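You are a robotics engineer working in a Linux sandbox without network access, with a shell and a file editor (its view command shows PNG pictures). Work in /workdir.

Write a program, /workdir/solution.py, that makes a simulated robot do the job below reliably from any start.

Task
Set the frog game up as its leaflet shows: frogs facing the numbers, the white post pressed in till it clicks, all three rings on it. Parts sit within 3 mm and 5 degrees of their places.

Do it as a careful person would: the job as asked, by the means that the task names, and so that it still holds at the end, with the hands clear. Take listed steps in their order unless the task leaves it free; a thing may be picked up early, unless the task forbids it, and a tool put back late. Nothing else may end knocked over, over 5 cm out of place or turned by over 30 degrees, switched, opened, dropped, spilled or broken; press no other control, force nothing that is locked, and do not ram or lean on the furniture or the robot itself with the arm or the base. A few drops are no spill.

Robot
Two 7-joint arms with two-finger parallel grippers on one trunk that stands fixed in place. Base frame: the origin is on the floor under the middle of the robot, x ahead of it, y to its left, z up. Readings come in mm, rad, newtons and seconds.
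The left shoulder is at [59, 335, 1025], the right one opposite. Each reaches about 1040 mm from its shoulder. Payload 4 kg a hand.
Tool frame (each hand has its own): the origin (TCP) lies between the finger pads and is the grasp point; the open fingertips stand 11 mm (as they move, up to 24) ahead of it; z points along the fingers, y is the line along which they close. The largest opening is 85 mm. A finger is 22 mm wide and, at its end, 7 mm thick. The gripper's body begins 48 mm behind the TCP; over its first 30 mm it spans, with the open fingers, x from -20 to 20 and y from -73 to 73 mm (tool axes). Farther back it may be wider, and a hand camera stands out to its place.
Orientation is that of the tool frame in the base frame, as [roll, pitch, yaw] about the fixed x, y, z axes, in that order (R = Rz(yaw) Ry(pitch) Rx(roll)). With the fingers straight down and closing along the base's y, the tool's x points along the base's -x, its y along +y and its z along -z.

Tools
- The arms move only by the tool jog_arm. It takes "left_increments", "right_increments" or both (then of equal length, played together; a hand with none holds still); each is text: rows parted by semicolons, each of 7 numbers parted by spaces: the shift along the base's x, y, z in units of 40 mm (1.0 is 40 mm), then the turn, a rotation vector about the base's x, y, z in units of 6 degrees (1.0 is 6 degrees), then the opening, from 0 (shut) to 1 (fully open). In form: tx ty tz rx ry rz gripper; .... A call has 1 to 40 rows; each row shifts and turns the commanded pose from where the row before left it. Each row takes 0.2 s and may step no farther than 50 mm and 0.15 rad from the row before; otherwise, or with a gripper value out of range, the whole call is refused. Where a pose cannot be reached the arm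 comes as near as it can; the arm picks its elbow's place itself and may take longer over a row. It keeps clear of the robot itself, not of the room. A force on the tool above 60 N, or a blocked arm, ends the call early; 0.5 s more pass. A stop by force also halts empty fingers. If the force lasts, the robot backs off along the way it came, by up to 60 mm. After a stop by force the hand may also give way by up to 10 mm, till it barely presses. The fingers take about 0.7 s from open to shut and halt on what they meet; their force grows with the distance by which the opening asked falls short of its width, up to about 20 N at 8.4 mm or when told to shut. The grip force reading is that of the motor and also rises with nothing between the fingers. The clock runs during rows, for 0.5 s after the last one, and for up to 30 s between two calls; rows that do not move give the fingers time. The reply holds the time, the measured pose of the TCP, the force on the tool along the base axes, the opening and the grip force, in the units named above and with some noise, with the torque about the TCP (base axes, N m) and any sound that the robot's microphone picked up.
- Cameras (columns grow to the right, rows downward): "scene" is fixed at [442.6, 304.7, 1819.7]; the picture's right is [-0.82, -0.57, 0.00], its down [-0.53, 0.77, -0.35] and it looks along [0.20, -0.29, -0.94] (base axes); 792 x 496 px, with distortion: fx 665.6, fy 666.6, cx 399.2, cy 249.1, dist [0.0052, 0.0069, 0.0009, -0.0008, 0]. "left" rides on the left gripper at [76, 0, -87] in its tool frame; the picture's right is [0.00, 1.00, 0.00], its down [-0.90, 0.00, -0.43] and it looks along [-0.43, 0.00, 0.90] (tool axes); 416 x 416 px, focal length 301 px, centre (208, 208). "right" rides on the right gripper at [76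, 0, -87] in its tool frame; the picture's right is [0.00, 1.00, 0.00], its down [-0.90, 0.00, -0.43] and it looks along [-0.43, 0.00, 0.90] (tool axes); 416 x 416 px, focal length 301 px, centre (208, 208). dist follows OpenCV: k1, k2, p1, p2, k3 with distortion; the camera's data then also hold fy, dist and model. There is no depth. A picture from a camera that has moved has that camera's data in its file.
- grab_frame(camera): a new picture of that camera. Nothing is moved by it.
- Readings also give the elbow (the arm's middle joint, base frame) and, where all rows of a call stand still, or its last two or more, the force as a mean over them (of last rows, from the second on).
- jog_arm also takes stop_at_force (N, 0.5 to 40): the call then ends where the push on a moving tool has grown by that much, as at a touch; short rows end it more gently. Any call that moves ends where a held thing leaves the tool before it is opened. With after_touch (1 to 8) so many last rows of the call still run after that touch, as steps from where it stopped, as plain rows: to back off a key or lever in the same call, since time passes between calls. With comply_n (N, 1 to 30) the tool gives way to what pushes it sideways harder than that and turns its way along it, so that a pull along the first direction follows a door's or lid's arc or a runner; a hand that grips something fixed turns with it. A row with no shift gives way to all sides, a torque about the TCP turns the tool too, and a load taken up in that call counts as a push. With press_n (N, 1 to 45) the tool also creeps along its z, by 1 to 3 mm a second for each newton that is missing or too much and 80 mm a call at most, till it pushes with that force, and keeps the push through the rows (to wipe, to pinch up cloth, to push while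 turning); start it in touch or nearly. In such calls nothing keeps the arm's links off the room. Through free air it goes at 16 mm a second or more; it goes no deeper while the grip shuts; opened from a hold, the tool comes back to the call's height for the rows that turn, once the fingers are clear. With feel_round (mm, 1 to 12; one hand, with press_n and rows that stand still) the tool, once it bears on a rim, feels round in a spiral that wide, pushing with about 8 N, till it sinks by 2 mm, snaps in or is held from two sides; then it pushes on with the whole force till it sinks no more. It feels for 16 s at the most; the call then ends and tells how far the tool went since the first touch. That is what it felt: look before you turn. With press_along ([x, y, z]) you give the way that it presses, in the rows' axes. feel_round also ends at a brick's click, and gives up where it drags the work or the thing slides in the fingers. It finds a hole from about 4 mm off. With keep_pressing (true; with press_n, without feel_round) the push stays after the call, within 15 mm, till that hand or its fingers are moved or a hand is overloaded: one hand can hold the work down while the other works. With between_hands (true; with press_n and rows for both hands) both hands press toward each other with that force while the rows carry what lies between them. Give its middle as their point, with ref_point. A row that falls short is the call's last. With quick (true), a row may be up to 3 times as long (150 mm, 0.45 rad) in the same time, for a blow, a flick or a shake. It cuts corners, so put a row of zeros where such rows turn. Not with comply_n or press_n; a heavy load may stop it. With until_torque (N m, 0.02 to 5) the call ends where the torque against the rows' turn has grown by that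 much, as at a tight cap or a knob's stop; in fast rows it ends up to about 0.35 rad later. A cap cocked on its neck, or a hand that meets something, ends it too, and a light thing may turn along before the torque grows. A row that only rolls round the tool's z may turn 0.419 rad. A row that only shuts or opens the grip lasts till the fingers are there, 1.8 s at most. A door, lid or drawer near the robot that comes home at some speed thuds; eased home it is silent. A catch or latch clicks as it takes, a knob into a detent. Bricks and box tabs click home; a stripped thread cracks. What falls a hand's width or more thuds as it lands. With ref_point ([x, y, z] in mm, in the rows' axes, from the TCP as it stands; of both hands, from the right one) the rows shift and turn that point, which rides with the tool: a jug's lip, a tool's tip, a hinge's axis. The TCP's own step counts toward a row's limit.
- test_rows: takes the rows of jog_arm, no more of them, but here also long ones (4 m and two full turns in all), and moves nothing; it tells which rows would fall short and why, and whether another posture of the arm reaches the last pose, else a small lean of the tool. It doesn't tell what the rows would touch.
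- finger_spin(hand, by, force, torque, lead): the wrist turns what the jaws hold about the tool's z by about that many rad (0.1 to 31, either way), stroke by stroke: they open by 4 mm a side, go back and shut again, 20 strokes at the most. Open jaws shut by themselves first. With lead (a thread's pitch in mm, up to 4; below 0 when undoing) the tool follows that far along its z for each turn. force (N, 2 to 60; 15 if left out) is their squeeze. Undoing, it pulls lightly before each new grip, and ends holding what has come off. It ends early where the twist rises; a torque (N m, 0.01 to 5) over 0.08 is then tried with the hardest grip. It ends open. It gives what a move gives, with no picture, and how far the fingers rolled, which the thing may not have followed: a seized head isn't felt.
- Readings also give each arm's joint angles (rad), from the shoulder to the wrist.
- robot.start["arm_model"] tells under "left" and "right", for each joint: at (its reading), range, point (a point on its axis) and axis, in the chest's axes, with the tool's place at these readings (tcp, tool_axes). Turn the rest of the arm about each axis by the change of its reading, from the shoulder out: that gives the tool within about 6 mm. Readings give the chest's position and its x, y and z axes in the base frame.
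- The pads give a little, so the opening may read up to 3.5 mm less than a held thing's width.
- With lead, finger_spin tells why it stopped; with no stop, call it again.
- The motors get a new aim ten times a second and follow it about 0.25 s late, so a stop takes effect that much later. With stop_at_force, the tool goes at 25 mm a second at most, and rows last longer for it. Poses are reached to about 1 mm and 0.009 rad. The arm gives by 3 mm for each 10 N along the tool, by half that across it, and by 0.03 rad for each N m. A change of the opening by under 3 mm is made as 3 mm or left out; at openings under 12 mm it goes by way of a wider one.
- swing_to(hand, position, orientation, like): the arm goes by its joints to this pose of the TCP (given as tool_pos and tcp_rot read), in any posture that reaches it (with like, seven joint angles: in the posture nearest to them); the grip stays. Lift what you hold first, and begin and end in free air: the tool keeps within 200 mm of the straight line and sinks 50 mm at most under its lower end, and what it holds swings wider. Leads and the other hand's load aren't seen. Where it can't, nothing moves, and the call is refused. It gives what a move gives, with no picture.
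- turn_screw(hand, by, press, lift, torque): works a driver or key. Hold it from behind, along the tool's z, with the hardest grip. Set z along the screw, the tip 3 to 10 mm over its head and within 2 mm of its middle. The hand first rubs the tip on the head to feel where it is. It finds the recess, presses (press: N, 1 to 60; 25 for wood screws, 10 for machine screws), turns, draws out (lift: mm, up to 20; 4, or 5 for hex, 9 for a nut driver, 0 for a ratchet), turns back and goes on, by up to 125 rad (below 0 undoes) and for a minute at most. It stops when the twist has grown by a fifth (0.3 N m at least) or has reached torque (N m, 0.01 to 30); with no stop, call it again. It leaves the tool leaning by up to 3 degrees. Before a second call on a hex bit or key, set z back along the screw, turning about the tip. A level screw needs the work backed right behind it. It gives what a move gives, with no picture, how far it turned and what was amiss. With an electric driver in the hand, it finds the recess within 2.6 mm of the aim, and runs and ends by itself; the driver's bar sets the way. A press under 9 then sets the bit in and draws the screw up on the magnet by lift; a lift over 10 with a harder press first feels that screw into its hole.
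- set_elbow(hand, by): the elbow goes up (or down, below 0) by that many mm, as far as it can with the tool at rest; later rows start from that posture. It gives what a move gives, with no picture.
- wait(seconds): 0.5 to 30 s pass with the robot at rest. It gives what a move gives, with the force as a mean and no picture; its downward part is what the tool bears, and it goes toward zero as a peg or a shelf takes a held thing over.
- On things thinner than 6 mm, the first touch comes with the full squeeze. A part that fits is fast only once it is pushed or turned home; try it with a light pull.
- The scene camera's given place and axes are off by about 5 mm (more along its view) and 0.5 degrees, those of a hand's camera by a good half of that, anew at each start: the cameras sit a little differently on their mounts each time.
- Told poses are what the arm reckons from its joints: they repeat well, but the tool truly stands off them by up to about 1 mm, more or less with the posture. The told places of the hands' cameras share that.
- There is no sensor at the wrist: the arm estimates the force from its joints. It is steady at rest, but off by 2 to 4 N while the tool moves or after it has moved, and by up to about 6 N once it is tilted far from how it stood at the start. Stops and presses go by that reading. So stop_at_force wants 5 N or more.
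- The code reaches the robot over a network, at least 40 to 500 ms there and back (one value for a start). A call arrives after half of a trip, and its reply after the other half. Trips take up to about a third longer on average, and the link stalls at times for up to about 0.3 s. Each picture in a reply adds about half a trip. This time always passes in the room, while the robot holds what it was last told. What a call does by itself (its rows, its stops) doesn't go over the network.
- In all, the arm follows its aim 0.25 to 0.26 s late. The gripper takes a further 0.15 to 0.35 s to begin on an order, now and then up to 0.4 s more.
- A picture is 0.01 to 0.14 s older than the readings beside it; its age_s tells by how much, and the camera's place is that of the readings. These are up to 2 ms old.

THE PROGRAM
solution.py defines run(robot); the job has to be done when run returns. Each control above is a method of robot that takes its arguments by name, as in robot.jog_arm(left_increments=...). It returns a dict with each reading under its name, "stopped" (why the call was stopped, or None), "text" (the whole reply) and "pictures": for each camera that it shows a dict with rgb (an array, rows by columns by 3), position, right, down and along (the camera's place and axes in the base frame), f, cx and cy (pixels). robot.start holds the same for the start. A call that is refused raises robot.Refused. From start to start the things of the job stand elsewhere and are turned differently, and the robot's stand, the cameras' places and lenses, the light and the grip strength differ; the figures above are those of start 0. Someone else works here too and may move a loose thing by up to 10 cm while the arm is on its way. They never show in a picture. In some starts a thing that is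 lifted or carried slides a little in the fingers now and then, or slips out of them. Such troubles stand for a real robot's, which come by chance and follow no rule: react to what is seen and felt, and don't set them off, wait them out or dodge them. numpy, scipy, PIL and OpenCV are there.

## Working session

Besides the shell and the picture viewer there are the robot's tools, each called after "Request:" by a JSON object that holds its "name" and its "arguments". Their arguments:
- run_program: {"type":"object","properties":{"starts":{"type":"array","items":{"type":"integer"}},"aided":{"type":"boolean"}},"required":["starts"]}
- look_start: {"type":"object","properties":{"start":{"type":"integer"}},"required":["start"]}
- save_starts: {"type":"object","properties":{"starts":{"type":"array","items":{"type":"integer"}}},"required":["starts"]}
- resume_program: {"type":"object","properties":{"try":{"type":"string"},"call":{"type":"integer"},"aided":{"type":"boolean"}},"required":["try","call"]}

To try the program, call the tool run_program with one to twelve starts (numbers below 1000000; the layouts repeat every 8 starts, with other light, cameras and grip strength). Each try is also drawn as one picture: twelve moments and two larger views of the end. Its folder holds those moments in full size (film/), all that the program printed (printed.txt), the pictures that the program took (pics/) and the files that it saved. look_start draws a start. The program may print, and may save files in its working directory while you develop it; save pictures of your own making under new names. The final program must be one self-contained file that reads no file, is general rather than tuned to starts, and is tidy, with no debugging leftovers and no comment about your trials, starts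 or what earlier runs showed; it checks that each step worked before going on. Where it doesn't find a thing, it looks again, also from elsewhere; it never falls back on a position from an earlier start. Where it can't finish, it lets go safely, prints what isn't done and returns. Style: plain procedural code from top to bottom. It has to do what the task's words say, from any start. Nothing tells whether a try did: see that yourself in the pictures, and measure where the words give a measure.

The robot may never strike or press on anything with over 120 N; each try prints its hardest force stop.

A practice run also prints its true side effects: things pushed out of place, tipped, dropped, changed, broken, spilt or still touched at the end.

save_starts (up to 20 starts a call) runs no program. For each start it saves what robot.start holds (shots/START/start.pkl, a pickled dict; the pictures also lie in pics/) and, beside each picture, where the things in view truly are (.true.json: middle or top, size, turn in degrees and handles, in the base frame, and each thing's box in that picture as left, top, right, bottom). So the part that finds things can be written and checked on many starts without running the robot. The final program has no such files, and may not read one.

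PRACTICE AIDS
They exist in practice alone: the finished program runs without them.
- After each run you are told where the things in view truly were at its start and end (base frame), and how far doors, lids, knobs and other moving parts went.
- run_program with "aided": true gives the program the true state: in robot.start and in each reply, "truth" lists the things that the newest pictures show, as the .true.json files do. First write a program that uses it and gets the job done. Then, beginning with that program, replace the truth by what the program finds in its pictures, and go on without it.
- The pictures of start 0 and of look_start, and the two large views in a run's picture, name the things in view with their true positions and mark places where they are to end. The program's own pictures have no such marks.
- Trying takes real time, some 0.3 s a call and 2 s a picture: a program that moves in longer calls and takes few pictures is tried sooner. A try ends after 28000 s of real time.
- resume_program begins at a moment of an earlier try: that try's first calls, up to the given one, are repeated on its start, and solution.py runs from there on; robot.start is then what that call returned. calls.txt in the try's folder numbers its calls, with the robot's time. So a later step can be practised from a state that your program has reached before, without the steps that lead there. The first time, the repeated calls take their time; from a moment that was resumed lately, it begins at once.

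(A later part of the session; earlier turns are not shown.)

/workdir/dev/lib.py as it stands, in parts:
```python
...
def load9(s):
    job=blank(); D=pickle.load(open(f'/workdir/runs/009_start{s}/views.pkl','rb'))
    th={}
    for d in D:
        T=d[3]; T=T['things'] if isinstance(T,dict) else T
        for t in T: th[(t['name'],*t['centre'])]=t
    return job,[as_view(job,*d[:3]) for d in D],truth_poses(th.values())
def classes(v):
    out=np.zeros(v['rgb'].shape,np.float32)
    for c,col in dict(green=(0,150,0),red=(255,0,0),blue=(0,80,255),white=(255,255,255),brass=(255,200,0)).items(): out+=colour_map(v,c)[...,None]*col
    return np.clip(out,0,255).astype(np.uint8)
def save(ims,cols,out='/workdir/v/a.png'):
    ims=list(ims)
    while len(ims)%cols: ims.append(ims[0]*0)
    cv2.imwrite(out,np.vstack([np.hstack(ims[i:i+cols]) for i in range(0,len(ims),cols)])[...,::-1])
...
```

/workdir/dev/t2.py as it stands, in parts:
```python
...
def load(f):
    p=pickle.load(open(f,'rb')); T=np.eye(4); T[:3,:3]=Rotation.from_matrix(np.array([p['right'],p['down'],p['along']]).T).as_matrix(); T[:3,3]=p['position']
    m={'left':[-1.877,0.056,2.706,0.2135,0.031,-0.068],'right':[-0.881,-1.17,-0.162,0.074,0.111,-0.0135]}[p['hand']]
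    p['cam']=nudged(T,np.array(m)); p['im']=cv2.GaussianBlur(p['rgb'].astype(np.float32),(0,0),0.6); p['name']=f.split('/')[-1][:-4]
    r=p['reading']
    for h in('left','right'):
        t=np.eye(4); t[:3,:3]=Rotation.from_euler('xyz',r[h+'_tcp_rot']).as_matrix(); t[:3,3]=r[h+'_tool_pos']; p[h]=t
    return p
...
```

```bash
cd /workdir && cat src/30_arms.py
```

```text
# ---------------------------------------------------------------- the arms and their room

SIDE = {"left": 1, "right": -1}
OTHER = {"left": "right", "right": "left"}
UPPER_ARM, FOREARM, WRIST_TO_TCP = 421, 314, 309.5
FULL_REACH = 728
WIDE_OPEN = 85
FINGERS_DOWN = np.diag([-1.0, 1, -1, 1])
LENS = frame((76, 0, -87), pitch=-25.5) @ frame(yaw=90)
FAR_LIMIT = 878  # the work area ends here; the leaflets stand beyond it
MAP_CORNER, MAP_SIZE = np.array([300, -700]), np.array([700, 1400])


def tool_pose(job, hand):
    roll, pitch, yaw = np.degrees(job["now"][f"{hand}_tcp_rot"])
    return frame(job["now"][f"{hand}_tool_pos"], yaw, pitch, roll)


def finger_reach(opening):
    """How far the fingertips stand ahead of the TCP."""
    return np.sqrt(57.5 ** 2 - (opening / 2 - 5.7) ** 2) - 33


@lru_cache(None)
def hand_solids(opening):
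    """The fingers, then the gripper's body, its cameras and the wrist, in the tool's frame."""
    tip, pad = finger_reach(opening), opening / 2
    solids = []
    for side in (1, -1):
        link = [(pad + 7, tip - 8), (pad + 13, tip - 8), (pad + 31, tip - 51), (pad + 7, tip - 45)]
        solids += [block((-11, 11), (side * pad, side * (pad + 7.5)), (tip - 37.5, tip)),
                   plate(np.array(link) * (side, 1), (-11, 11))]
    for side in (1, -1):
        knuckle = [(pad + 1, tip - 40), (pad + 31, tip - 51), (73, -70), (60, -95), (8, -80)]
        solids.append(plate(np.array(knuckle) * (side, 1), (-20, 20)))
    return solids + [
        block((-20, 20), (-38, 38), (-80, -48)), turned([(39, -63), (39, -145)], circle(12)),
        block((68, 96), (-14, 14), (-112, -84)), block((-58, -35), (-14, 14), (-118, -85)),
        block((0, 83), (-48, 48), (-166, -142)), turned([(47, -142), (47, -355)], circle(12))]


@lru_cache(None)
def hand_skin(opening):
    solids = hand_solids(opening)
    return np.vstack([skin(solids[:4], 2.5), skin(solids[4:], 9)])


@lru_cache(None)
def part_skin(kind):
    return skin(KINDS[kind]["solids"], 5)


def posture(job, hand, poses):
    """Estimates the arm for tool poses: reach, bend and roll of the wrist, elbow, wrist."""
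    shoulder = job["shoulder"][hand]
    across, along = poses[..., :3, 1], poses[..., :3, 2]
    wrist = poses[..., :3, 3] - WRIST_TO_TCP * along
    reach = norm(wrist - shoulder, axis=-1)
    span = np.clip(reach, 150, UPPER_ARM + FOREARM - 1)[..., None]
    ahead = unit(wrist - shoulder)
    outward = np.array([0, 0.25 * SIDE[hand], 1])
    outward = unit(outward - ahead * dot(ahead, outward)[..., None])
    foot = (UPPER_ARM ** 2 - FOREARM ** 2 + span ** 2) / (2 * span)
    elbow = shoulder + ahead * foot + outward * np.sqrt(np.maximum(UPPER_ARM ** 2 - foot ** 2, 0))
    hinge = np.cross(wrist - elbow, along)
    roll = np.degrees(np.arctan2(dot(np.cross(hinge, across), along), dot(hinge, across)))
    return reach, angle_between(wrist - elbow, along), SIDE[hand] * roll, elbow, wrist


def strain(job, hand, poses):
    """How awkward tool poses are for an arm; infinite where it can't take them."""
    reach, bend, roll, _, _ = posture(job, hand, poses)
    cost = (3 * ramp(reach, 680, FULL_REACH) ** 2 + 2 * ramp(reach, 420, 330)
            + 2 * ramp(bend, 40, 10) + ramp(bend, 95, 112) + 2 * (roll / 150) ** 4)
    return np.where((reach < FULL_REACH) & (reach > 330) & (bend < 112) & (abs(roll) < 150),
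                    cost, np.inf)


def arm_gap(job, hand, pose):
    """The gap between this arm at a tool pose and the other arm as it stands."""
    chains = []
    for arm, tool in ((hand, pose), (OTHER[hand], tool_pose(job, OTHER[hand]))):
        _, _, _, elbow, wrist = posture(job, arm, tool)
        balls = [(0, 0, -5), (0, 0, -70), (15, 0, -150), (0, 0, -230), (82, 0, -98)]
        chains.append(np.vstack([apply(tool, balls), np.linspace(wrist, elbow, 5)]))
    radii = np.array([55, 78, 82, 55, 25, 60, 60, 60, 65, 70])
    return (norm(chains[0][:, None] - chains[1], axis=-1) - radii[:, None] - radii).min()


def relief(job, solids, margin):
    """The heights over the table, one cell a mm, with the solids widened by the margin."""
    heights = np.full(MAP_SIZE, job["table"], np.float32)
    for corners, planes in solids:
        low = np.clip(np.floor(corners.min(0)[:2] - MAP_CORNER), 0, MAP_SIZE).astype(int)
        high = np.clip(np.ceil(corners.max(0)[:2] - MAP_CORNER) + 1, 0, MAP_SIZE).astype(int)
        cells = np.dstack(np.mgrid[low[0]:high[0], low[1]:high[1]]) + MAP_CORNER
        rise = np.where(abs(planes[:, 2]) < 1e-4, 1e-4, planes[:, 2])
        levels = -(cells @ planes[:, :2].T + planes[:, 3]) / rise
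        top, bottom = levels[..., rise > 0].min(-1), levels[..., rise < 0].max(-1)
        patch = heights[low[0]:high[0], low[1]:high[1]]
        np.maximum(patch, np.where(top >= bottom, top, 0), out=patch)
    return cv2.dilate(heights, cv2.getStructuringElement(cv2.MORPH_ELLIPSE, (2 * margin + 1,) * 2))


def headroom(heights, pose, points):
    """How far the points, carried by the pose, stay above the relief."""
    points = apply(pose, points)
    cells = np.clip(np.round(points[:, :2] - MAP_CORNER).astype(int), 0, MAP_SIZE - 1)
    return (points[:, 2] - heights[cells[:, 0], cells[:, 1]]).min()


def overhang(pose, points):
    return max((points @ pose[0, :3]).max() + pose[0, 3] - FAR_LIMIT, 0)


def clear(heights, pose, points, gap):
    return headroom(heights, pose, points) > gap and overhang(pose, points) == 0


def standing(job):
    """The names of the things that no hand holds."""
    held = [name for name, _ in job["held"].values()]
    return [name for name in job["poses"] if name not in held]


def note(job, reply):
    job["now"] = reply
    for hand, (name, in_hand) in job["held"].items():
        put_at(job, name, tool_pose(job, hand) @ in_hand)
    return reply["stopped"]


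def follow(job, hand, poses, **options):
    """Takes the tool through the poses, a row each. Returns why it stopped early, if it did."""
    poses = np.array([tool_pose(job, hand), *poses])
    turns = Rotation.from_matrix(poses[1:, :3, :3] @ poses[:-1, :3, :3].transpose(0, 2, 1))
    rows = np.c_[np.diff(poses[:, :3, 3], axis=0) / 40, turns.as_rotvec(degrees=True) / 6,
                 np.full(len(turns), job["opening"][hand] / WIDE_OPEN)]
    for first in range(0, len(rows), 40):
        text = "; ".join(" ".join(f"{v:.5f}" for v in row) for row in rows[first:first + 40])
        stopped = note(job, job["robot"].jog_arm(**{f"{hand}_increments": text}, **options))
        if stopped:
            return stopped
    return None


def stay(job, hand, rows, **options):
    return follow(job, hand, [tool_pose(job, hand)] * rows, **options)


def set_opening(job, hand, opening):
    job["opening"][hand] = min(opening, WIDE_OPEN)
    stay(job, hand, 5)
    return job["now"][f"{hand}_gripper_width"]


def line(start, goal, step):
    change = difference(start, goal)
    count = int(max(norm(change[:3]) / step, norm(change[3:]) / min(step / 2, 5))) + 1
    return [nudged(start, change * (i + 1) / count) for i in range(count)]


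def slide(job, hand, goal, step, **options):
    """Moves the tool straight to the goal."""
    return follow(job, hand, line(tool_pose(job, hand), goal, step) + [goal], **options)


def lean_and_spin(hand, pose, roll):
    """Splits a tool's orientation into a lean off the vertical and a spin that suits the roll."""
    lean = unit(np.cross(-UP, pose[:3, 2])) * angle_between(-UP, pose[:3, 2])
    upright = Rotation.from_rotvec(-lean, degrees=True).as_matrix() @ (pose @ FINGERS_DOWN)[:3, :3]
    about = SIDE[hand] * (165 - roll)
    spin = np.degrees(np.arctan2(upright[1, 0], upright[0, 0]))
    return np.r_[lean[:2], about + (spin - about + 180) % 360 - 180]


def drawn_in(job, hand, pose, points):
    """The pose, moved level toward the robot as far as the reach and the far limit demand."""
    pose = shifted(pose, (-overhang(pose, points), 0, 0))
    arm = posture(job, hand, pose)[4] - job["shoulder"][hand]
    excess = norm(arm[:2]) - np.sqrt(max(FULL_REACH ** 2 - arm[2] ** 2, 0))
    return shifted(pose, -max(excess, 0) * unit(arm * (1, 1, 0)))


def route(job, hand, goal):
    """Poses that lead up, over whatever is in the way, and down to the goal."""
    start = tool_pose(job, hand)
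    roll = np.degrees(job["now"][f"{hand}_joint angles"][6])
    first = np.r_[start[:3, 3], lean_and_spin(hand, start, roll)]
    last = np.r_[goal[:3, 3], lean_and_spin(hand, goal, posture(job, hand, goal)[2])]
    count = 2 * int(max(norm((last - first)[:3]) / 24, norm((last - first)[3:]) / 5)) + 3
    across = np.array([nudged(frame(v[:3]), np.r_[0, 0, 0, v[3:5], 0]) @ frame(yaw=v[5])
                       for v in np.linspace(first, last, count)]) @ FINGERS_DOWN

    points = hand_skin(int(job["now"][f"{hand}_gripper_width"]))
    if hand in job["held"]:
        name, in_hand = job["held"][hand]
        points = np.vstack([points, apply(in_hand, part_skin(kind_of(name)))])
    heights = relief(job, solids_of(job, standing(job)), 11)
    for _ in range(3):
        lacking = np.array([16 - headroom(heights, pose, points) for pose in across])
        needed = maximum_filter1d(np.where(lacking > 0, across[:, 2, 3] + lacking, 0), 5)
        levels = np.maximum(across[:, 2, 3], needed)
        across[:, 2, 3] = np.minimum(np.maximum.accumulate(levels),
                                     np.maximum.accumulate(levels[::-1])[::-1])
        across = np.array([drawn_in(job, hand, pose, points) for pose in across])

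    up = line(start, raised(start, across[0, 2, 3] - start[2, 3]), 12)
    down = line(goal, raised(goal, across[-1, 2, 3] - goal[2, 3]), 12)[::-1]
    path = [start]
    for pose in [*up, *across[::2], down[0], *down]:
        path += line(path[-1], drawn_in(job, hand, pose, points), 35)
    return path[1:] + [goal, goal]


def travel(job, hand, goal):
    """Takes a hand through free air to the goal, with the other arm out of its way."""
    for _ in range(3):
        path = route(job, hand, goal)
        if min(arm_gap(job, hand, pose) for pose in path[::2]) < 15:
            give_room(job, OTHER[hand])
        stopped = follow(job, hand, path)
        if close(tool_pose(job, hand), goal, 3, 1.5):
            return
    raise RuntimeError(f"the {hand} hand did not get through ({stopped})")


def give_room(job, hand):
    """Takes an empty hand back to its own side."""
    goal = frame((500, 400 * SIDE[hand], job["table"] + 260), 180, 15) @ FINGERS_DOWN
    if hand not in job["held"] and not close(tool_pose(job, hand), goal, 20, 10):
        follow(job, hand, route(job, hand, goal))
```

```bash
cd /workdir && cat src/40_vision.py src/50_plan.py
```

```text
# ---------------------------------------------------------------- seeing

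WOOD = np.array([190, 148, 106])
LENS_LEEWAY = (3, 3, 3, 0.3, 0.3, 0.3)
VIEW_LEEWAY = (0.4, 0.4, 0.4, 0.06, 0.06, 0.06)
ON_TABLE = (4, 4, 0.3, 0.05, 0.05, 4)


def take_view(job, hand):
    picture = job["robot"].grab_frame(camera=hand)["pictures"][hand]
    rgb, focus = picture["rgb"].astype(np.float32), picture["f"]
    centre = np.array([picture["cx"], picture["cy"]]) - 0.5
    if "dist" in picture:
        optics = np.array([[focus, 0, centre[0]], [0, picture["fy"], centre[1]], [0, 0, 1]])
        ideal = np.array([[focus, 0, centre[0]], [0, focus, centre[1]], [0, 0, 1]])
        rgb = cv2.undistort(rgb, optics, np.array(picture["dist"]), None, ideal)
    if hand not in job["gains"]:
        job["gains"][hand] = wood_gains(rgb)
    rgb = rgb * job["gains"][hand]
    told = frame(picture["position"])
    axes = np.c_[picture["right"], picture["down"], picture["along"]]
    told[:3, :3] = Rotation.from_matrix(axes).as_matrix()
    hands = []
    for arm in SIDE:
        solids = hand_solids(int(job["now"][f"{arm}_gripper_width"]))
        hands += placed(tool_pose(job, arm), solids[:7] if arm == hand else solids)
    return dict(hand=hand, told=told, camera=told @ job["lenses"][hand], focus=focus,
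                centre=centre, hands=hands, rgb=cv2.GaussianBlur(rgb, (0, 0), 0.6),
                light=cv2.GaussianBlur((rgb / 255) ** 2.2, (0, 0), 0.6))


def wood_gains(rgb):
    """Channel gains that give the table top its standard colour."""
    pixels = rgb.reshape(-1, 3) + 1
    green, blue = pixels[:, 1] / pixels[:, 0], pixels[:, 2] / pixels[:, 0]
    wooden = (abs(green - 0.78) < 0.15) & (abs(blue - 0.56) < 0.22) & (pixels[:, 0] > 60)
    return (WOOD / np.median(pixels[wooden], axis=0)).astype(np.float32)


def likeness(rgb, colour):
    """How much of the colour there is in each pixel, from 0 to 1."""
    red, green, blue = np.moveaxis(rgb + 6, -1, 0)
    if colour == "green":
        return ramp(green / red, 1.0, 1.25) * ramp(green / blue, 1.0, 1.1) * ramp(green, 35, 55)
    if colour == "red":
        return ramp((red - green - 1.5 * np.maximum(green - blue, 0)) / (red + 30), 0.1, 0.22)
    if colour == "blue":
        return ramp((blue - red) / (blue + 30), 0.04, 0.18)
    if colour == "white":
        return ramp(blue / red, 0.72, 0.88) * ramp(green / red, 1.2, 1.08) * ramp(green, 70, 110)
    if colour == "brass":
        deep = ramp(blue / np.maximum(red, green), 0.42, 0.3) * ramp(green / red, 0.52, 0.62)
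        gleaming = ramp(green - blue - 1.2 * abs(red - green), 16, 32)
        return np.maximum(deep, gleaming) * ramp(green / red, 1.6, 1.3)
    return np.max([likeness(rgb, one) for one in colour.split(" or ")], axis=0)


def colour_map(view, colour):
    if colour not in view:
        view[colour] = likeness(view["rgb"], colour).astype(np.float32)
    return view[colour]


def edge_map(view, blur):
    """For each pixel, the cosine and sine of twice an edge's direction, fading where it is weak."""
    if ("edges", blur) not in view:
        down, right = np.gradient(np.log(view["rgb"] + 30), axis=(0, 1))
        sums = np.dstack([dot(right, right), dot(down, down), dot(right, down)])
        xx, yy, xy = cv2.split(cv2.GaussianBlur(sums.astype(np.float32), (0, 0), blur))
        view["edges", blur] = np.dstack([xx - yy, 2 * xy]) / (xx + yy + 0.004 / blur)[..., None]
    return view["edges", blur]


def edge_strength(view, blur, pixels, normals):
    """Near 1 where the picture has an edge across the normal."""
    doubled = np.stack([normals[..., 0] ** 2 - normals[..., 1] ** 2, 2 * normals.prod(-1)], -1)
    return dot(sample(edge_map(view, blur), pixels), doubled)


def sample(image, pixels):
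    pixels = pixels.astype(np.float32)
    return cv2.remap(image, pixels[..., 0], pixels[..., 1], cv2.INTER_LINEAR,
                     borderMode=cv2.BORDER_REPLICATE)


def project(view, points):
    local = (points - view["camera"][:3, 3]) @ view["camera"][:3, :3]
    return local[..., :2] / np.maximum(local[..., 2:], 5) * view["focus"] + view["centre"]


def unproject(view, pixels, height):
    """Where the rays through the pixels meet a level plane."""
    rays = np.c_[(pixels - view["centre"]) / view["focus"], np.ones(len(pixels))]
    rays, eye = rays @ view["camera"][:3, :3].T, view["camera"][:3, 3]
    return eye + rays * ((height - eye[2]) / rays[:, 2:])


def in_picture(view, pixels, border):
    return np.all((pixels > border) & (pixels < np.array(view["rgb"].shape[1::-1]) - border), -1)


def hidden(eye, points, solids, margin=1.5):
    """Which points lie in or behind the solids, as seen from the eye."""
    covered = np.zeros(len(points), bool)
    for _, planes in solids:
        rate = (points - eye) @ planes[:, :3].T + 1e-9
        when = (margin - planes[:, :3] @ eye - planes[:, 3]) / rate
        covered |= (np.where(rate < 0, when, 0).max(1, initial=0)
                    < np.where(rate > 0, when, 1).min(1, initial=1))
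    return covered


def size_of(name):
    """The middle of a thing in its own frame, and its radius about that."""
    corners = np.vstack([corners for corners, _ in facts(name)["solids"]])
    middle = (corners.min(0) + corners.max(0)) / 2
    return middle, norm(corners - middle, axis=1).max()


def blockers(job, view, name, pose):
    """The solids that may hide a thing near the pose in this view."""
    solids = view["hands"] + solids_of(job, [other for other in job["poses"] if other != name])
    if name == "box":
        return solids + placed(pose, facts(name)["solids"][1:])
    middle, radius = size_of(name)
    eye = view["camera"][:3, 3]
    sight = apply(pose, middle) - eye
    near = []
    for corners, planes in solids:
        centre = corners.mean(0)
        nearest = eye + sight * np.clip((centre - eye) @ sight / (sight @ sight), 0, 1)
        if norm(centre - nearest) < radius + 25 + norm(corners - centre, axis=1).max():
            near.append((corners, planes))
    return near


def silhouette(view, solids):
    """Points along the outline of the solids taken together, and the picture's outward normals."""
    cover = np.zeros(2 * np.array(view["rgb"].shape[:2]), np.uint8)
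    points, normals = [], []
    for corners, _ in solids:
        flat = project(view, corners)
        tails = cv2.convexHull(flat.astype(np.float32), returnPoints=False).ravel()
        heads = np.roll(tails, -1)
        cv2.fillConvexPoly(cover, np.round(flat[tails] * 32).astype(np.int32), 1, shift=4)
        edges = flat[heads] - flat[tails]
        lengths = norm(edges, axis=1) + 1e-9
        ends = np.cumsum(lengths)
        marks = np.arange(1, ends[-1], 2)
        edge = np.searchsorted(ends, marks)
        share = ((ends[edge] - marks) / lengths[edge])[:, None]
        points.append(corners[tails[edge]] * share + corners[heads[edge]] * (1 - share))
        normals.append(unit(edges[edge, ::-1] * (1, -1)))
    points, normals = np.vstack(points), np.vstack(normals)
    outer = np.ones(len(points), bool)
    for distance in (1, 2.5):
        cells = np.round(2 * (project(view, points) + distance * normals)).astype(int)
        cells = np.clip(cells, 0, np.array(cover.shape[::-1]) - 1)
        outer &= cover[cells[:, 1], cells[:, 0]] == 0
    return points[outer], normals[outer]


def creases(view, corners, planes):
    """Points along the edges between two faces that are both in sight, and their normals."""
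    facing = planes[unit(view["camera"][:3, 3] - corners.mean(0)) @ planes[:, :3].T > 0.08]
    touching = (abs(facing[:, :3] @ corners.T + facing[:, 3:]) < 0.05).astype(int)
    points, normals = [np.zeros((0, 3))], [np.zeros((0, 2))]
    for pair in np.argwhere(np.triu(touching.T @ touching, 1) > 1):
        edge = np.diff(project(view, corners[pair]), axis=0)[0]
        points.append(np.linspace(*corners[pair], int(norm(edge) / 2) + 2)[1:-1])
        normals.append(np.tile(unit(edge[::-1] * (1, -1)), (len(points[-1]), 1)))
    return np.vstack(points), np.vstack(normals)


def outline(view, name, pose, in_front):
    """The visible edges of a thing at a pose: points, their pixels and outward normals."""
    if name == "box":
        points = apply(pose, RIMS[0])
        along = np.cross(UP, RIMS[1]) @ pose[:3, :3].T
        normals = unit((project(view, points + 0.2 * along) - project(view, points))[:, ::-1] * (-1, 1))
    else:
        solids = placed(pose, facts(name)["solids"])
        points, normals = silhouette(view, solids)
        if "board" in name:
            points, normals = map(np.vstack, zip((points, normals), creases(view, *solids[0])))
    pixels = project(view, points)
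    seen = in_picture(view, pixels, 5) & ~hidden(view["camera"][:3, 3], points, in_front)
    return points[seen], pixels[seen], normals[seen]


def find_edges(view, name, pixels, normals, reach):
    """How far along its normal the picture's edge lies from each pixel, and if one is there."""
    steps = np.arange(-reach - 3, reach + 3.01, 0.25)
    spots = pixels[:, None] + steps[:, None] * normals[:, None]
    rgb, light = sample(view["rgb"], spots), sample(view["light"], spots)
    colour = sample(colour_map(view, facts(name)["colour"]), spots)
    offsets = steps[12:-12]
    slope = norm(rgb[:, 10:-14] - rgb[:, 14:-10], axis=-1)
    if name == "box":
        gate = colour[:, 6:-18] * np.maximum(rgb[:, 6:-18, 1] > rgb[:, 18:-6, 1], 1 - colour[:, 18:-6])
    else:
        gate = 0.3 + colour[:, 4:-20] * (1 - colour[:, 22:-2])
    gate *= edge_strength(view, 1, spots[:, 12:-12], normals[:, None]) > 0.3
    peak = (slope >= np.roll(slope, 1, 1)) & (slope >= np.roll(slope, -1, 1))
    peak[:, [0, -1]] = False
    merit = np.sqrt(slope) * gate * peak * np.exp(-(offsets / reach) ** 2)

    # Blur mixes light, not pixel values, so the edge's middle is sought in linear light.
    around = np.clip(merit.argmax(1)[:, None] + np.arange(-6, 7), 0, len(offsets) - 1)
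    weight = np.take_along_axis(norm(light[:, 10:-14] - light[:, 14:-10], axis=-1), around, 1)
    weight = np.maximum(weight - 0.6 * weight.max(1, keepdims=True), 0) + 1e-12
    return dot(offsets[around], weight) / weight.sum(1), merit.max(1) > 0.8


def pull(points, gradients):
    """How residuals change with a shift and a turn of the frame that the points are given in."""
    return np.c_[gradients, np.radians(np.cross(points, gradients))]


def pivot_of(job, name):
    """The frame in which a thing is free to move: the tool that holds it, or else a level one."""
    for hand, (held, _) in job["held"].items():
        if held == name:
            return tool_pose(job, hand)
    return frame(job["poses"][name][:3, 3])


def fit(job, views, leeway, reaches=(6, 4, 3, 2, 2)):
    """Adjusts poses till the outlines lie on the pictures' edges.

    `leeway` names the things (or hands, for their lenses) that may move and tells by about how
    much. Each camera may stand a little off too, but not the one that rides with a held part.
    """
    keys = list(leeway) + list(range(len(views)))
    slack = [np.multiply(VIEW_LEEWAY, 0.01 if view["hand"] in job["held"] else 1) for view in views]
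    firmness = 1 / np.concatenate(list(leeway.values()) + slack) ** 2
    names = [key for key in leeway if key not in SIDE]
    pivots = {name: pivot_of(job, name) for name in names}
    firsts = {name: inv(pivots[name]) @ job["poses"][name] for name in names}
    lenses = dict(job["lenses"])
    in_front = {(i, name): blockers(job, view, name, job["poses"][name])
                for i, view in enumerate(views) for name in names}
    change = np.zeros((len(keys), 6))
    for reach in reaches:
        rows, misses, weights = [np.zeros((0, change.size))], [[]], [[]]
        for (index, name), solids in in_front.items():
            view = views[index]
            points, pixels, normals = outline(view, name, job["poses"][name], solids)
            if len(points) < 5:
                continue
            offsets, found = find_edges(view, name, pixels, normals, reach)
            local = apply(inv(view["camera"]), points)
            gradient = np.c_[normals, -dot(normals, local[:, :2]) / local[:, 2]]
            gradient *= view["focus"] / local[:, 2:]
            turn = view["camera"][:3, :3].T @ pivots[name][:3, :3]
            row = np.zeros((len(points), len(keys), 6))
            row[:, keys.index(name)] = pull(apply(inv(pivots[name]), points), gradient @ turn)
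            for key in {index, view["hand"]} & set(keys):
                row[:, keys.index(key)] = -pull(local, gradient)
            rows.append(row[found].reshape(-1, change.size))
            misses.append(offsets[found])
            weights.append(np.full(found.sum(), 4.0 if name == "box" else 1.0))
        rows, misses, weights = np.vstack(rows), np.concatenate(misses), np.concatenate(weights)
        step = np.zeros(change.size)
        for width in (1, 0.5, 0.25, 0.25):
            trusted = rows.T * (weights / (1 + ((misses - rows @ step) / (width * reach)) ** 2))
            step = np.linalg.solve(trusted @ rows + np.diag(firmness),
                                   trusted @ misses - firmness * change.ravel())
        change += step.reshape(-1, 6)
        for key, own in zip(keys, change):
            if key in names:
                put_at(job, key, nudged(pivots[key], own) @ firsts[key])
            elif key in SIDE:
                job["lenses"][key] = nudged(lenses[key], own)
            else:
                views[key]["camera"] = nudged(views[key]["told"] @ job["lenses"][views[key]["hand"]], own)


def agreement(view, name, pose, in_front, shifts, step):
    """For each shift of a pose, the sum over its outline of how well edges and colour fit."""
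    points, pixels, normals = outline(view, name, pose, in_front)
    if len(points) < 5:
        return np.zeros(len(shifts)), 0
    pixels, normals = (values[::len(points) // 80 + 1] for values in (pixels, normals))
    middle = points.mean(0)
    spots = pixels + (project(view, middle + shifts) - project(view, middle))[:, None]
    blur = int(np.clip(round(0.5 * step * view["focus"] / norm(middle - view["camera"][:3, 3])), 1, 3))
    colour, across = colour_map(view, facts(name)["colour"]), normals * (blur + 1)
    contrast = sample(colour, spots - across) - sample(colour, spots + across)
    fits = 0.7 * edge_strength(view, blur, spots, normals) + 0.3 * contrast
    return fits.mean(1) * len(points), len(points)


def scan(job, views, name, around, span, step, turns):
    """The best of the poses on a level grid about a pose, and its score from 0 to 1."""
    offsets = np.arange(-round(span / step), round(span / step) + 1) * step
    shifts = np.array(list(product(offsets, offsets, [0])))
    in_front = [blockers(job, view, name, around) for view in views]
    best = (-1, around)
    for turn in turns:
        pose = frame(around[:3, 3], turn) @ shifted(around, -around[:3, 3])
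        sums, counts = zip(*(agreement(view, name, pose, solids, shifts, step)
                             for view, solids in zip(views, in_front)))
        scores = sum(sums) / max(sum(counts), 30)
        if scores.max() > best[0]:
            best = (scores.max(), shifted(pose, shifts[scores.argmax()]))
    return best


def search(job, views, name, around):
    """Seeks a thing near a pose, turned any way. Returns its score and pose."""
    radius = size_of(name)[1]
    step = np.clip(radius / 12, 2, 4)
    turn = np.degrees(1.6 * step / radius)
    turns = np.arange(0, 360 / len(facts(name)["twins"]), turn) if "ring" not in name else [0]
    around = scan(job, views, name, around, min(10 + radius / 2, 50), step, turns)[1]
    return scan(job, views, name, around, 1.5 * step, step / 3, np.arange(-2, 3) * turn / 3)


def score(job, views, name):
    return scan(job, views, name, job["poses"][name], 0, 1, [0])[0]


# ---------------------------------------------------------------- choosing grips


@lru_cache(None)
def grips_for(kind):
    """Tool poses in the part's frame at which the shut fingers hold it, and their costs."""
    part = KINDS[kind]
    grips, costs = [], []
    for side, lean, (spot, room) in product(part["sides"], range(-20, 66, 5), part["holds"]):
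        sine, cosine = abs(np.sin(np.radians(lean))), np.cos(np.radians(lean))
        inside_edge = min(11, 0.45 * (room - 1.5) / (sine + 1e-6))
        inside_tip = min(14, (room - 1.5 - inside_edge * sine) / cosine)
        offset = (np.sign(lean) * (11 - inside_edge), 0, inside_tip - finger_reach(part["width"]))
        grips.append(frame(spot, side, lean) @ FINGERS_DOWN @ frame(offset))
        costs.append(((lean - 25) / 25) ** 2 + (spot[1] / 40) ** 2
                     + 3 * ("frog" in kind and side == 0))
    return np.array(grips), np.array(costs)


def grip_options(job, name, goal):
    """Hand, grip, end pose of the part and cost of all ways that are in reach, cheapest first."""
    grips, costs = grips_for(kind_of(name))
    picks = job["poses"][name] @ grips
    options = []
    for hand in SIDE:
        taking = costs + strain(job, hand, raised(picks, 20))
        taking += ramp(-SIDE[hand] * picks[:, 1, 3], 0, 200) * 3
        for twin in facts(name)["twins"]:
            end = goal @ frame(yaw=twin)
            total = taking + strain(job, hand, raised(end @ grips, 25))
            total += angle_between(picks[:, :3, 0], (end @ grips)[:, :3, 0]) / 120
            options += [(hand, grips[i], end, total[i]) for i in np.flatnonzero(total < np.inf)]
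    return sorted(options, key=lambda option: option[3])


def choose_grip(job, name, goal):
    """The best way to take a part and bring it to the goal with the hand clear at both ends."""
    width = int(facts(name)["width"])
    around = solids_of(job, [other for other in standing(job) if other != name])
    itself = solids_of(job, [name]) + placed(goal, facts(name)["solids"])
    tight, roomy = relief(job, around + itself, 2), relief(job, around, 7)
    best = None
    for hand, grip, end, cost in grip_options(job, name, goal):
        if best and cost >= best["cost"]:
            break
        pick, put = job["poses"][name] @ grip, end @ grip
        play = next((p for p in (16, 11, 7) if clear(tight, pick, hand_skin(width + p), 0.5)), 0)
        if not play or not clear(tight, put, hand_skin(width + 7), 0.5):
            continue
        cost += (16 - play) / 5
        for pose in (pick, put):
            cost += 1.5 * ramp(headroom(roomy, pose, hand_skin(width + 7)), 0, -8)
        if not best or cost < best["cost"]:
            best = dict(hand=hand, grip=grip, end=end, opening=width + play, cost=cost)
    return best
```

```bash
cd /workdir && cat dev/lib.py dev/e6.py dev/p1.py dev/sheet.py
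```

```text
import glob,json,pickle,time,sys,os
exec(''.join(open(f).read() for f in sorted(glob.glob('/workdir/src/*.py'))))
TR={'frog game box':'box','red back board':'red board','blue side board':'blue board','brass bridge':'bridge','big brass frog':'big frog','small brass frog':'small frog','paddle spinner':'spinner','throwing ring':'ring','white ring post':'post'}
def truth_poses(things):
    P={};n={}
    for t in things:
        k=TR.get(t['name'])
        if not k: continue
        n[k]=n.get(k,0)+1; name=names_of(k)[n[k]-1]
        z={'box':t['foot_top_z'][0]+64,'spinner':t['centre'][2]}.get(k,t['foot_top_z'][0])
        T=frame((*t['centre'][:2],z),t['yaw']+90)
        if 'frog' in k: T=T@frame((2.0 if 'big' in k else 1.3,0,0))
        if k=='box': T=T@frame((1,0,0))
        P[name]=T
    if 'red board' in P: P['holder']=P['red board']@frame((-52,0,-5))
    return P
def layout(s):
    th={}
    for f in sorted(glob.glob(f'/workdir/shots/{s}/pics/*.true.json')):
        for t in json.load(open(f))['things']: th[(t['name'],*t['centre'])]=t
    return truth_poses(th.values())
def fake(s):
    st=pickle.load(open(f'/workdir/shots/{s}/start.pkl','rb'))
    return dict(now=st,shoulder={h:np.array([59,335*SIDE[h],1025.]) for h in SIDE},table=740,poses=layout(s),seated={},held={},opening={'left':85,'right':85},mount={h:np.eye(4) for h in SIDE})
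def hd(T): return np.degrees(np.arctan2(T[1,0],T[0,0]))
def show(T): return '(%.1f %.1f %.1f | %.1f %.1f %.1f)'%(*T[:3,3],*Rotation.from_matrix(T[:3,:3]).as_euler('ZYX',degrees=True))
class Stub:
    def __init__(s): s.next=None
    def grab_frame(s,camera): return {'pictures':{camera:s.next}}
def blank():
    return dict(robot=Stub(),shoulder={h:np.array([59,335*SIDE[h],1025.]) for h in SIDE},table=740,poses={},seated={},held={},opening={'left':85,'right':85},lenses={h:np.eye(4) for h in SIDE},gains={})
def as_view(job,h,pic,now):
    job['robot'].next=pic; job['now']=now; v=take_view(job,h); v['raw']=pic['rgb']; return v
def load9(s):
    job=blank(); D=pickle.load(open(f'/workdir/runs/009_start{s}/views.pkl','rb'))
    th={}
    for d in D:
        T=d[3]; T=T['things'] if isinstance(T,dict) else T
        for t in T: th[(t['name'],*t['centre'])]=t
    return job,[as_view(job,*d[:3]) for d in D],truth_poses(th.values())
def classes(v):
    out=np.zeros(v['rgb'].shape,np.float32)
    for c,col in dict(green=(0,150,0),red=(255,0,0),blue=(0,80,255),white=(255,255,255),brass=(255,200,0)).items(): out+=colour_map(v,c)[...,None]*col
    return np.clip(out,0,255).astype(np.uint8)
def save(ims,cols,out='/workdir/v/a.png'):
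    ims=list(ims)
    while len(ims)%cols: ims.append(ims[0]*0)
    cv2.imwrite(out,np.vstack([np.hstack(ims[i:i+cols]) for i in range(0,len(ims),cols)])[...,::-1])
def overlay(job,v,names,sc=1):
    im=cv2.resize(v['raw'],None,fx=sc,fy=sc,interpolation=cv2.INTER_CUBIC)
    for n in names:
        pts,px,nr=outline(v,n,job['poses'][n],blockers(job,v,n,job['poses'][n]))
        if len(px)<1: continue
        off,ok=find_edges(v,n,px,nr,2)
        for a,o in zip((px+.5)*sc-.5,ok): im[int(round(a[1])),int(round(a[0]))]=(0,255,255) if o else (255,0,255)
    return im
import pickle
def camera_over(at): return frame(at,-90)@np.diag([1.,-1,-1,1])@inv(LENS)
def run(robot):
    job=dict(robot=robot,now=robot.start,shoulder={h:np.array([59,335*SIDE[h],1025.]) for h in SIDE},table=740,poses={},seated={},held={},opening={'left':85,'right':85},lenses={h:np.eye(4) for h in SIDE},gains={})
    out=[]
    def snap(h):
        r=robot.grab_frame(camera=h); out.append((h,r['pictures'][h],{k:v for k,v in job['now'].items() if k!='pictures'},r.get('truth')))
    for h,y in (('left',300),('left',50),('right',-320),('right',-70)):
        travel(job,h,camera_over((650,y,1140))); snap(h); print(h,np.round(np.degrees(job['now'][h+'_joint angles'])),job['now']['t'])
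    for h,y in (('right',-290),('left',250)):
        travel(job,h,frame((690,y,760),180,10)@FINGERS_DOWN@frame((0,0,-150))); snap(h)
        travel(job,h,frame((690,y,760),180+SIDE[h]*30,55)@FINGERS_DOWN@frame((0,0,-150))); snap(h)
    pickle.dump(out,open('views.pkl','wb'))
exec(open('dev/lib.py').read())
dx,dy,psi=map(float,sys.argv[1:4])
for s in range(8):
    job=fake(s); print('layout',s,show(job['poses']['box'])); t0=time.time()
    for i,(kind,seat) in enumerate(STEPS):
        if i==int(sys.argv[4]):
            B=job['poses']['box']; put_at(job,'box',shifted(B,(dx,dy,0))@frame(yaw=max(psi-hd(B),-28))); print('  moved',show(job['poses']['box']))
        name=[n for n in names_of(kind) if n not in job['seated']][0]
        g=choose_grip(job,name,job['poses']['box']@seat)
        if g:
            G=g['grip']; h=g['hand']; lean=np.degrees(np.arcsin(G[2,0]))
            print('  %-13s %-5s cost %.1f lean %3.0f at %s open %d'%(name,h,g['cost'],lean,G[:3,3].round(),g['opening']-facts(name)['width']),np.round(posture(job,h,job['poses'][name]@G)[:3]),np.round(posture(job,h,g['end']@G)[:3]))
        else: print('  %-13s NONE'%name,len(grip_options(job,name,job['poses']['box']@seat)))
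        job['seated'][name]=seat; put_at(job,'box',job['poses']['box'])
    print(time.time()-t0)
import sys,pickle,numpy as np
from PIL import Image, ImageDraw
def sheet(files,out,cols=2,scale=2,crop=None,rot=False):
    ims=[]
    for f in files:
        im=Image.fromarray(pickle.load(open(f,'rb'))['rgb']) if f.endswith('pkl') else Image.open(f).convert('RGB')
        if rot: im=im.rotate(180)
        if crop: im=im.crop(crop)
        im=im.resize((int(im.width*scale),int(im.height*scale)),Image.LANCZOS)
        ImageDraw.Draw(im).text((4,4),f.split('/')[-1],fill=(255,0,255))
        ims.append(im)
    w,h=ims[0].size
    W=Image.new('RGB',(w*cols,h*((len(ims)+cols-1)//cols)))
    for i,im in enumerate(ims): W.paste(im,((i%cols)*w,(i//cols)*h))
    W.save(out)
if __name__=='__main__':
    out,cols,scale,crop=sys.argv[1:5]
    sheet(sys.argv[5:],out,int(cols),float(scale),None if crop=='-' else tuple(map(int,crop.split(','))))
```

View /workdir/start0/pics/000_scene.png

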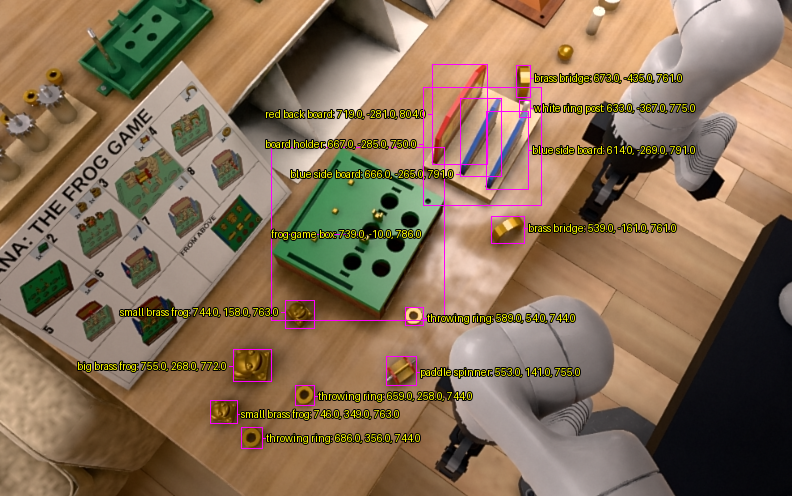

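```bash
cd /workdir && ls runs runs/009_start1 runs/004* runs/005* runs/006* runs/007* shots/1/pics | head -150; cat shots/1/pics/000_scene.true.json | head -c 1500
```

```text
runs:
002_start1
003_start0
004_start0
005_start0
006_start0
007_start0
008_start8
009_start0
009_start1
009_start10
009_start12
009_start14
009_start2
009_start3
009_start4
009_start5
009_start6
009_start7
009_start9

runs/004_start0:
big_front.pkl
big_top.pkl
box_back.pkl
box_front.pkl
box_mid.pkl
box_top.pkl
bridge_front.pkl
bridge_top.pkl
calls.txt
film
film.png
hold_front.pkl
hold_top.pkl
lf_00.pkl
lf_01.pkl
lf_02.pkl
lf_03.pkl
lf_04.pkl
lf_05.pkl
lf_06.pkl
lf_07.pkl
lf_08.pkl
lf_09.pkl
pics
post.pkl
printed.txt
ring.pkl
small_front.pkl
small_top.pkl
solution.py
spin_front.pkl
spin_top.pkl

runs/005_start0:
boxL0.pkl
boxL1.pkl
boxL2.pkl
boxL3.pkl
boxL4.pkl
boxL5.pkl
boxL6.pkl
boxL8.pkl
boxL9.pkl
boxR0.pkl
boxR1.pkl
boxR2.pkl
boxR3.pkl
boxR4.pkl
boxR5.pkl
boxR6.pkl
boxR8.pkl
boxR9.pkl
calls.txt
film
film.png
fing.pkl
grip0.pkl
grip1.pkl
grip2.pkl
pics
printed.txt
solution.py

runs/006_start0:
big0.pkl
big1.pkl
big2.pkl
big3.pkl
big4.pkl
big5.pkl
big6.pkl
big7.pkl
big8.pkl
big_held.pkl
big_held2.pkl
big_under.pkl
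calL0.pkl
calL1.pkl
calL2.pkl
calls.txt
film
film.png
pics
printed.txt
small0.pkl
small1.pkl
small2.pkl
small3.pkl
small4.pkl
small5.pkl
small6.pkl
small7.pkl
small8.pkl
small_held.pkl
small_held2.pkl
small_under.pkl
solution.py
spin0.pkl
spin1.pkl
spin2.pkl
spin3.pkl
spin4.pkl
spin5.pkl
spin7.pkl
spin8.pkl

runs/007_start0:
blue0.pkl
blue1.pkl
blue2.pkl
blue_held.pkl
bridge0.pkl
bridge1.pkl
bridge2.pkl
bridge_held.pkl
call0.pkl
call1.pkl
call2.pkl
calls.txt
calr0.pkl
calr1.pkl
calr2.pkl
film
film.png
holder0.pkl
holder1.pkl
holder2.pkl
holder3.pkl
{"time_s": 0.0, "things": [{"name": "frog game box", "centre": [719.0, -14.0, 786.0], "size": [220.0, 202.0, 92.0], "yaw": -69.0, "tilt": 0, "foot_top_z": [740.0, 832.0], "box": [361, 195, 489, 317]}, {"name": "red back board", "centre": [745.0, -269.0, 804.0], "size": [170.0, 8.0, 118.0], "yaw": -69.0, "tilt": 0, "foot_top_z": [745.0, 863.0], "box": [486, 299, 580, 338]}, {"name": "blue side board", "centre": [690.0, -269.0, 791.0], "size": [120.0, 8.0, 92.0], "yaw": -69.0, "tilt": 0, "foot_top_z": [745.0, 837.0], "box": [482, 329, 550, 355]}, {"name": "brass bridge", "centre": [547.0, -154.0, 761.0], "size": [53.0, 16.0, 42.0], "yaw": -99.0, "tilt": 0, "foot_top_z": [740.0, 783.0], "box": [424, 352, 436, 374]}, {"name": "blue side board", "centre": [641.0, -287.0, 791.0], "size": [120.0, 8.0, 92.0], "yaw": -69.0, "tilt": 0, "foot_top_z": [745.0, 837.0], "box": [475, 354, 543, 380]}, {"name": "brass bridge", "centre": [545.0, -352.0, 761.0], "size": [53.0, 16.0, 42.0], "yaw": -74.0, "tilt": 0, "foot_top_z": [740.0, 783.0], "box": [486, 418, 517, 437]}, {"name": "big brass frog", "centre": [782.0, 205.0, 772.0], "size": [47.0, 57.0, 64.0], "yaw": -90.0, "tilt": 0, "foot_top_z": [740.0, 804.0], "box": [354, 166, 383, 195]}, {"name":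 "small brass frog", "centre": [764.0, 274.0, 763.0], "size": [31.0, 37.0, 46.0], "yaw": -80.0, "tilt": 0, "foot_top_z": [740.0, 786.0], "box": [332, 159, 350, 179]}, {"name": "small brass frog", "centre": [711.0, 158.0, 763.0], "size": [31.0, 37.0,
```

```bash
cd /workdir && cat > dev/t.py <<'E'
exec(open('dev/lib.py').read())
ims=[]
for s in range(1,13):
    st=pickle.load(open(f'shots/{s}/start.pkl','rb'))
    p=st['pictures']['scene']; print(s,p['rgb'].shape,np.round(p['position']),round(p['f']),np.round(st['left_tool_pos']),np.round(st['right_tool_pos']),np.round(st['chest position']))
    ims.append(cv2.resize(p['rgb'],(528,330),interpolation=cv2.INTER_AREA))
save(ims,3)
E
python3 dev/t.py
```

```text
1 (496, 792, 3) [ 428. -191. 1825.] 508 [ 476.  264. 1046.] [ 439. -138. 1099.] [  -0.    0. 1025.]
2 (496, 792, 3) [ 160. -282. 2141.] 666 [ 467.  279. 1091.] [ 449. -100. 1101.] [  -0.   -0. 1025.]
3 (496, 792, 3) [ 274. -383. 2114.] 646 [ 474.  266. 1071.] [ 438. -140. 1046.] [   0.    0. 1025.]
4 (496, 792, 3) [ 470.   80. 1835.] 666 [ 425.  174. 1102.] [ 514. -174. 1032.] [   0.   -0. 1025.]
5 (496, 792, 3) [ 312. -873. 1470.] 666 [ 420.  187. 1113.] [ 333. -545. 1063.] [  -0.   -0. 1025.]
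6 (496, 792, 3) [ 414.  -66. 1916.] 550 [ 507.  291. 1083.] [ 329. -550. 1082.] [  -0.    0. 1025.]
7 (496, 792, 3) [ 450.  197. 1818.] 666 [ 398.  229. 1095.] [ 442. -125. 1096.] [   0.   -0. 1025.]
8 (496, 792, 3) [ 388.  -79. 1875.] 555 [ 424.  178. 1094.] [ 433. -155. 1099.] [  -0.   -0. 1025.]
9 (496, 792, 3) [ 442.  -71. 1845.] 458 [ 492.  331. 1075.] [ 531. -115. 1007.] [   0.   -0. 1025.]
10 (496, 792, 3) [ 381.  -63. 1864.] 566 [ 472.  269. 1106.] [ 434. -151. 1069.] [   0.    0. 1025.]
11 (496, 792, 3) [ 434.  -70. 1849.] 443 [ 459.  291. 1061.] [ 530. -117. 1023.] [   0.   -0. 1025.]
12 (496, 792, 3) [ 433.  -14. 1830.] 568 [ 408.  211. 1093.] [ 437. -143. 1089.] [  -0.   -0. 1025.]
```

View /workdir/v/a.png

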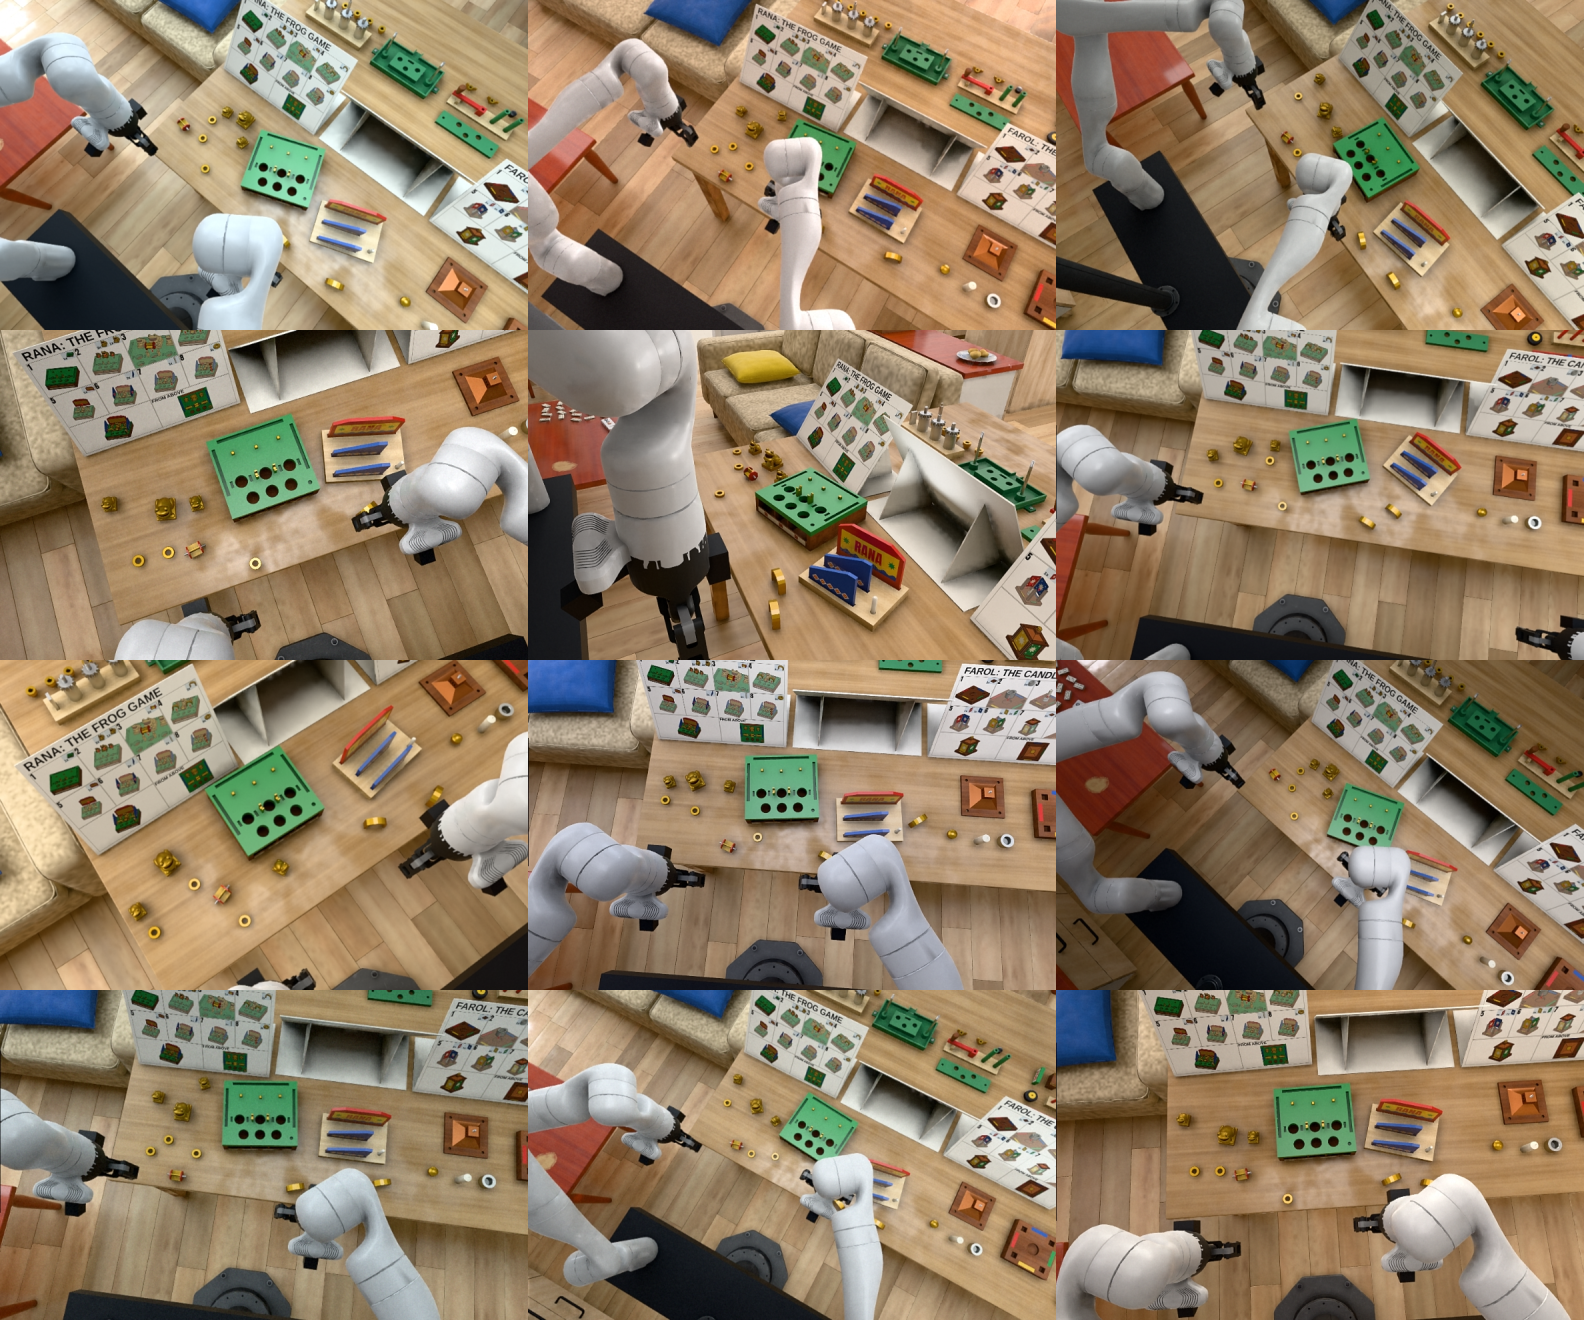

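```bash
cd /workdir && cat > dev/t.py <<'E'
exec(open('dev/lib.py').read())
job,V,P=load9(int(sys.argv[1]))
save([v['raw'] for v in V[:4]]+[classes(v) for v in V[:4]]+[v['raw'] for v in V[4:]]+[classes(v) for v in V[4:]],4)
E
python3 dev/t.py 6
```

```text
(no output)
```

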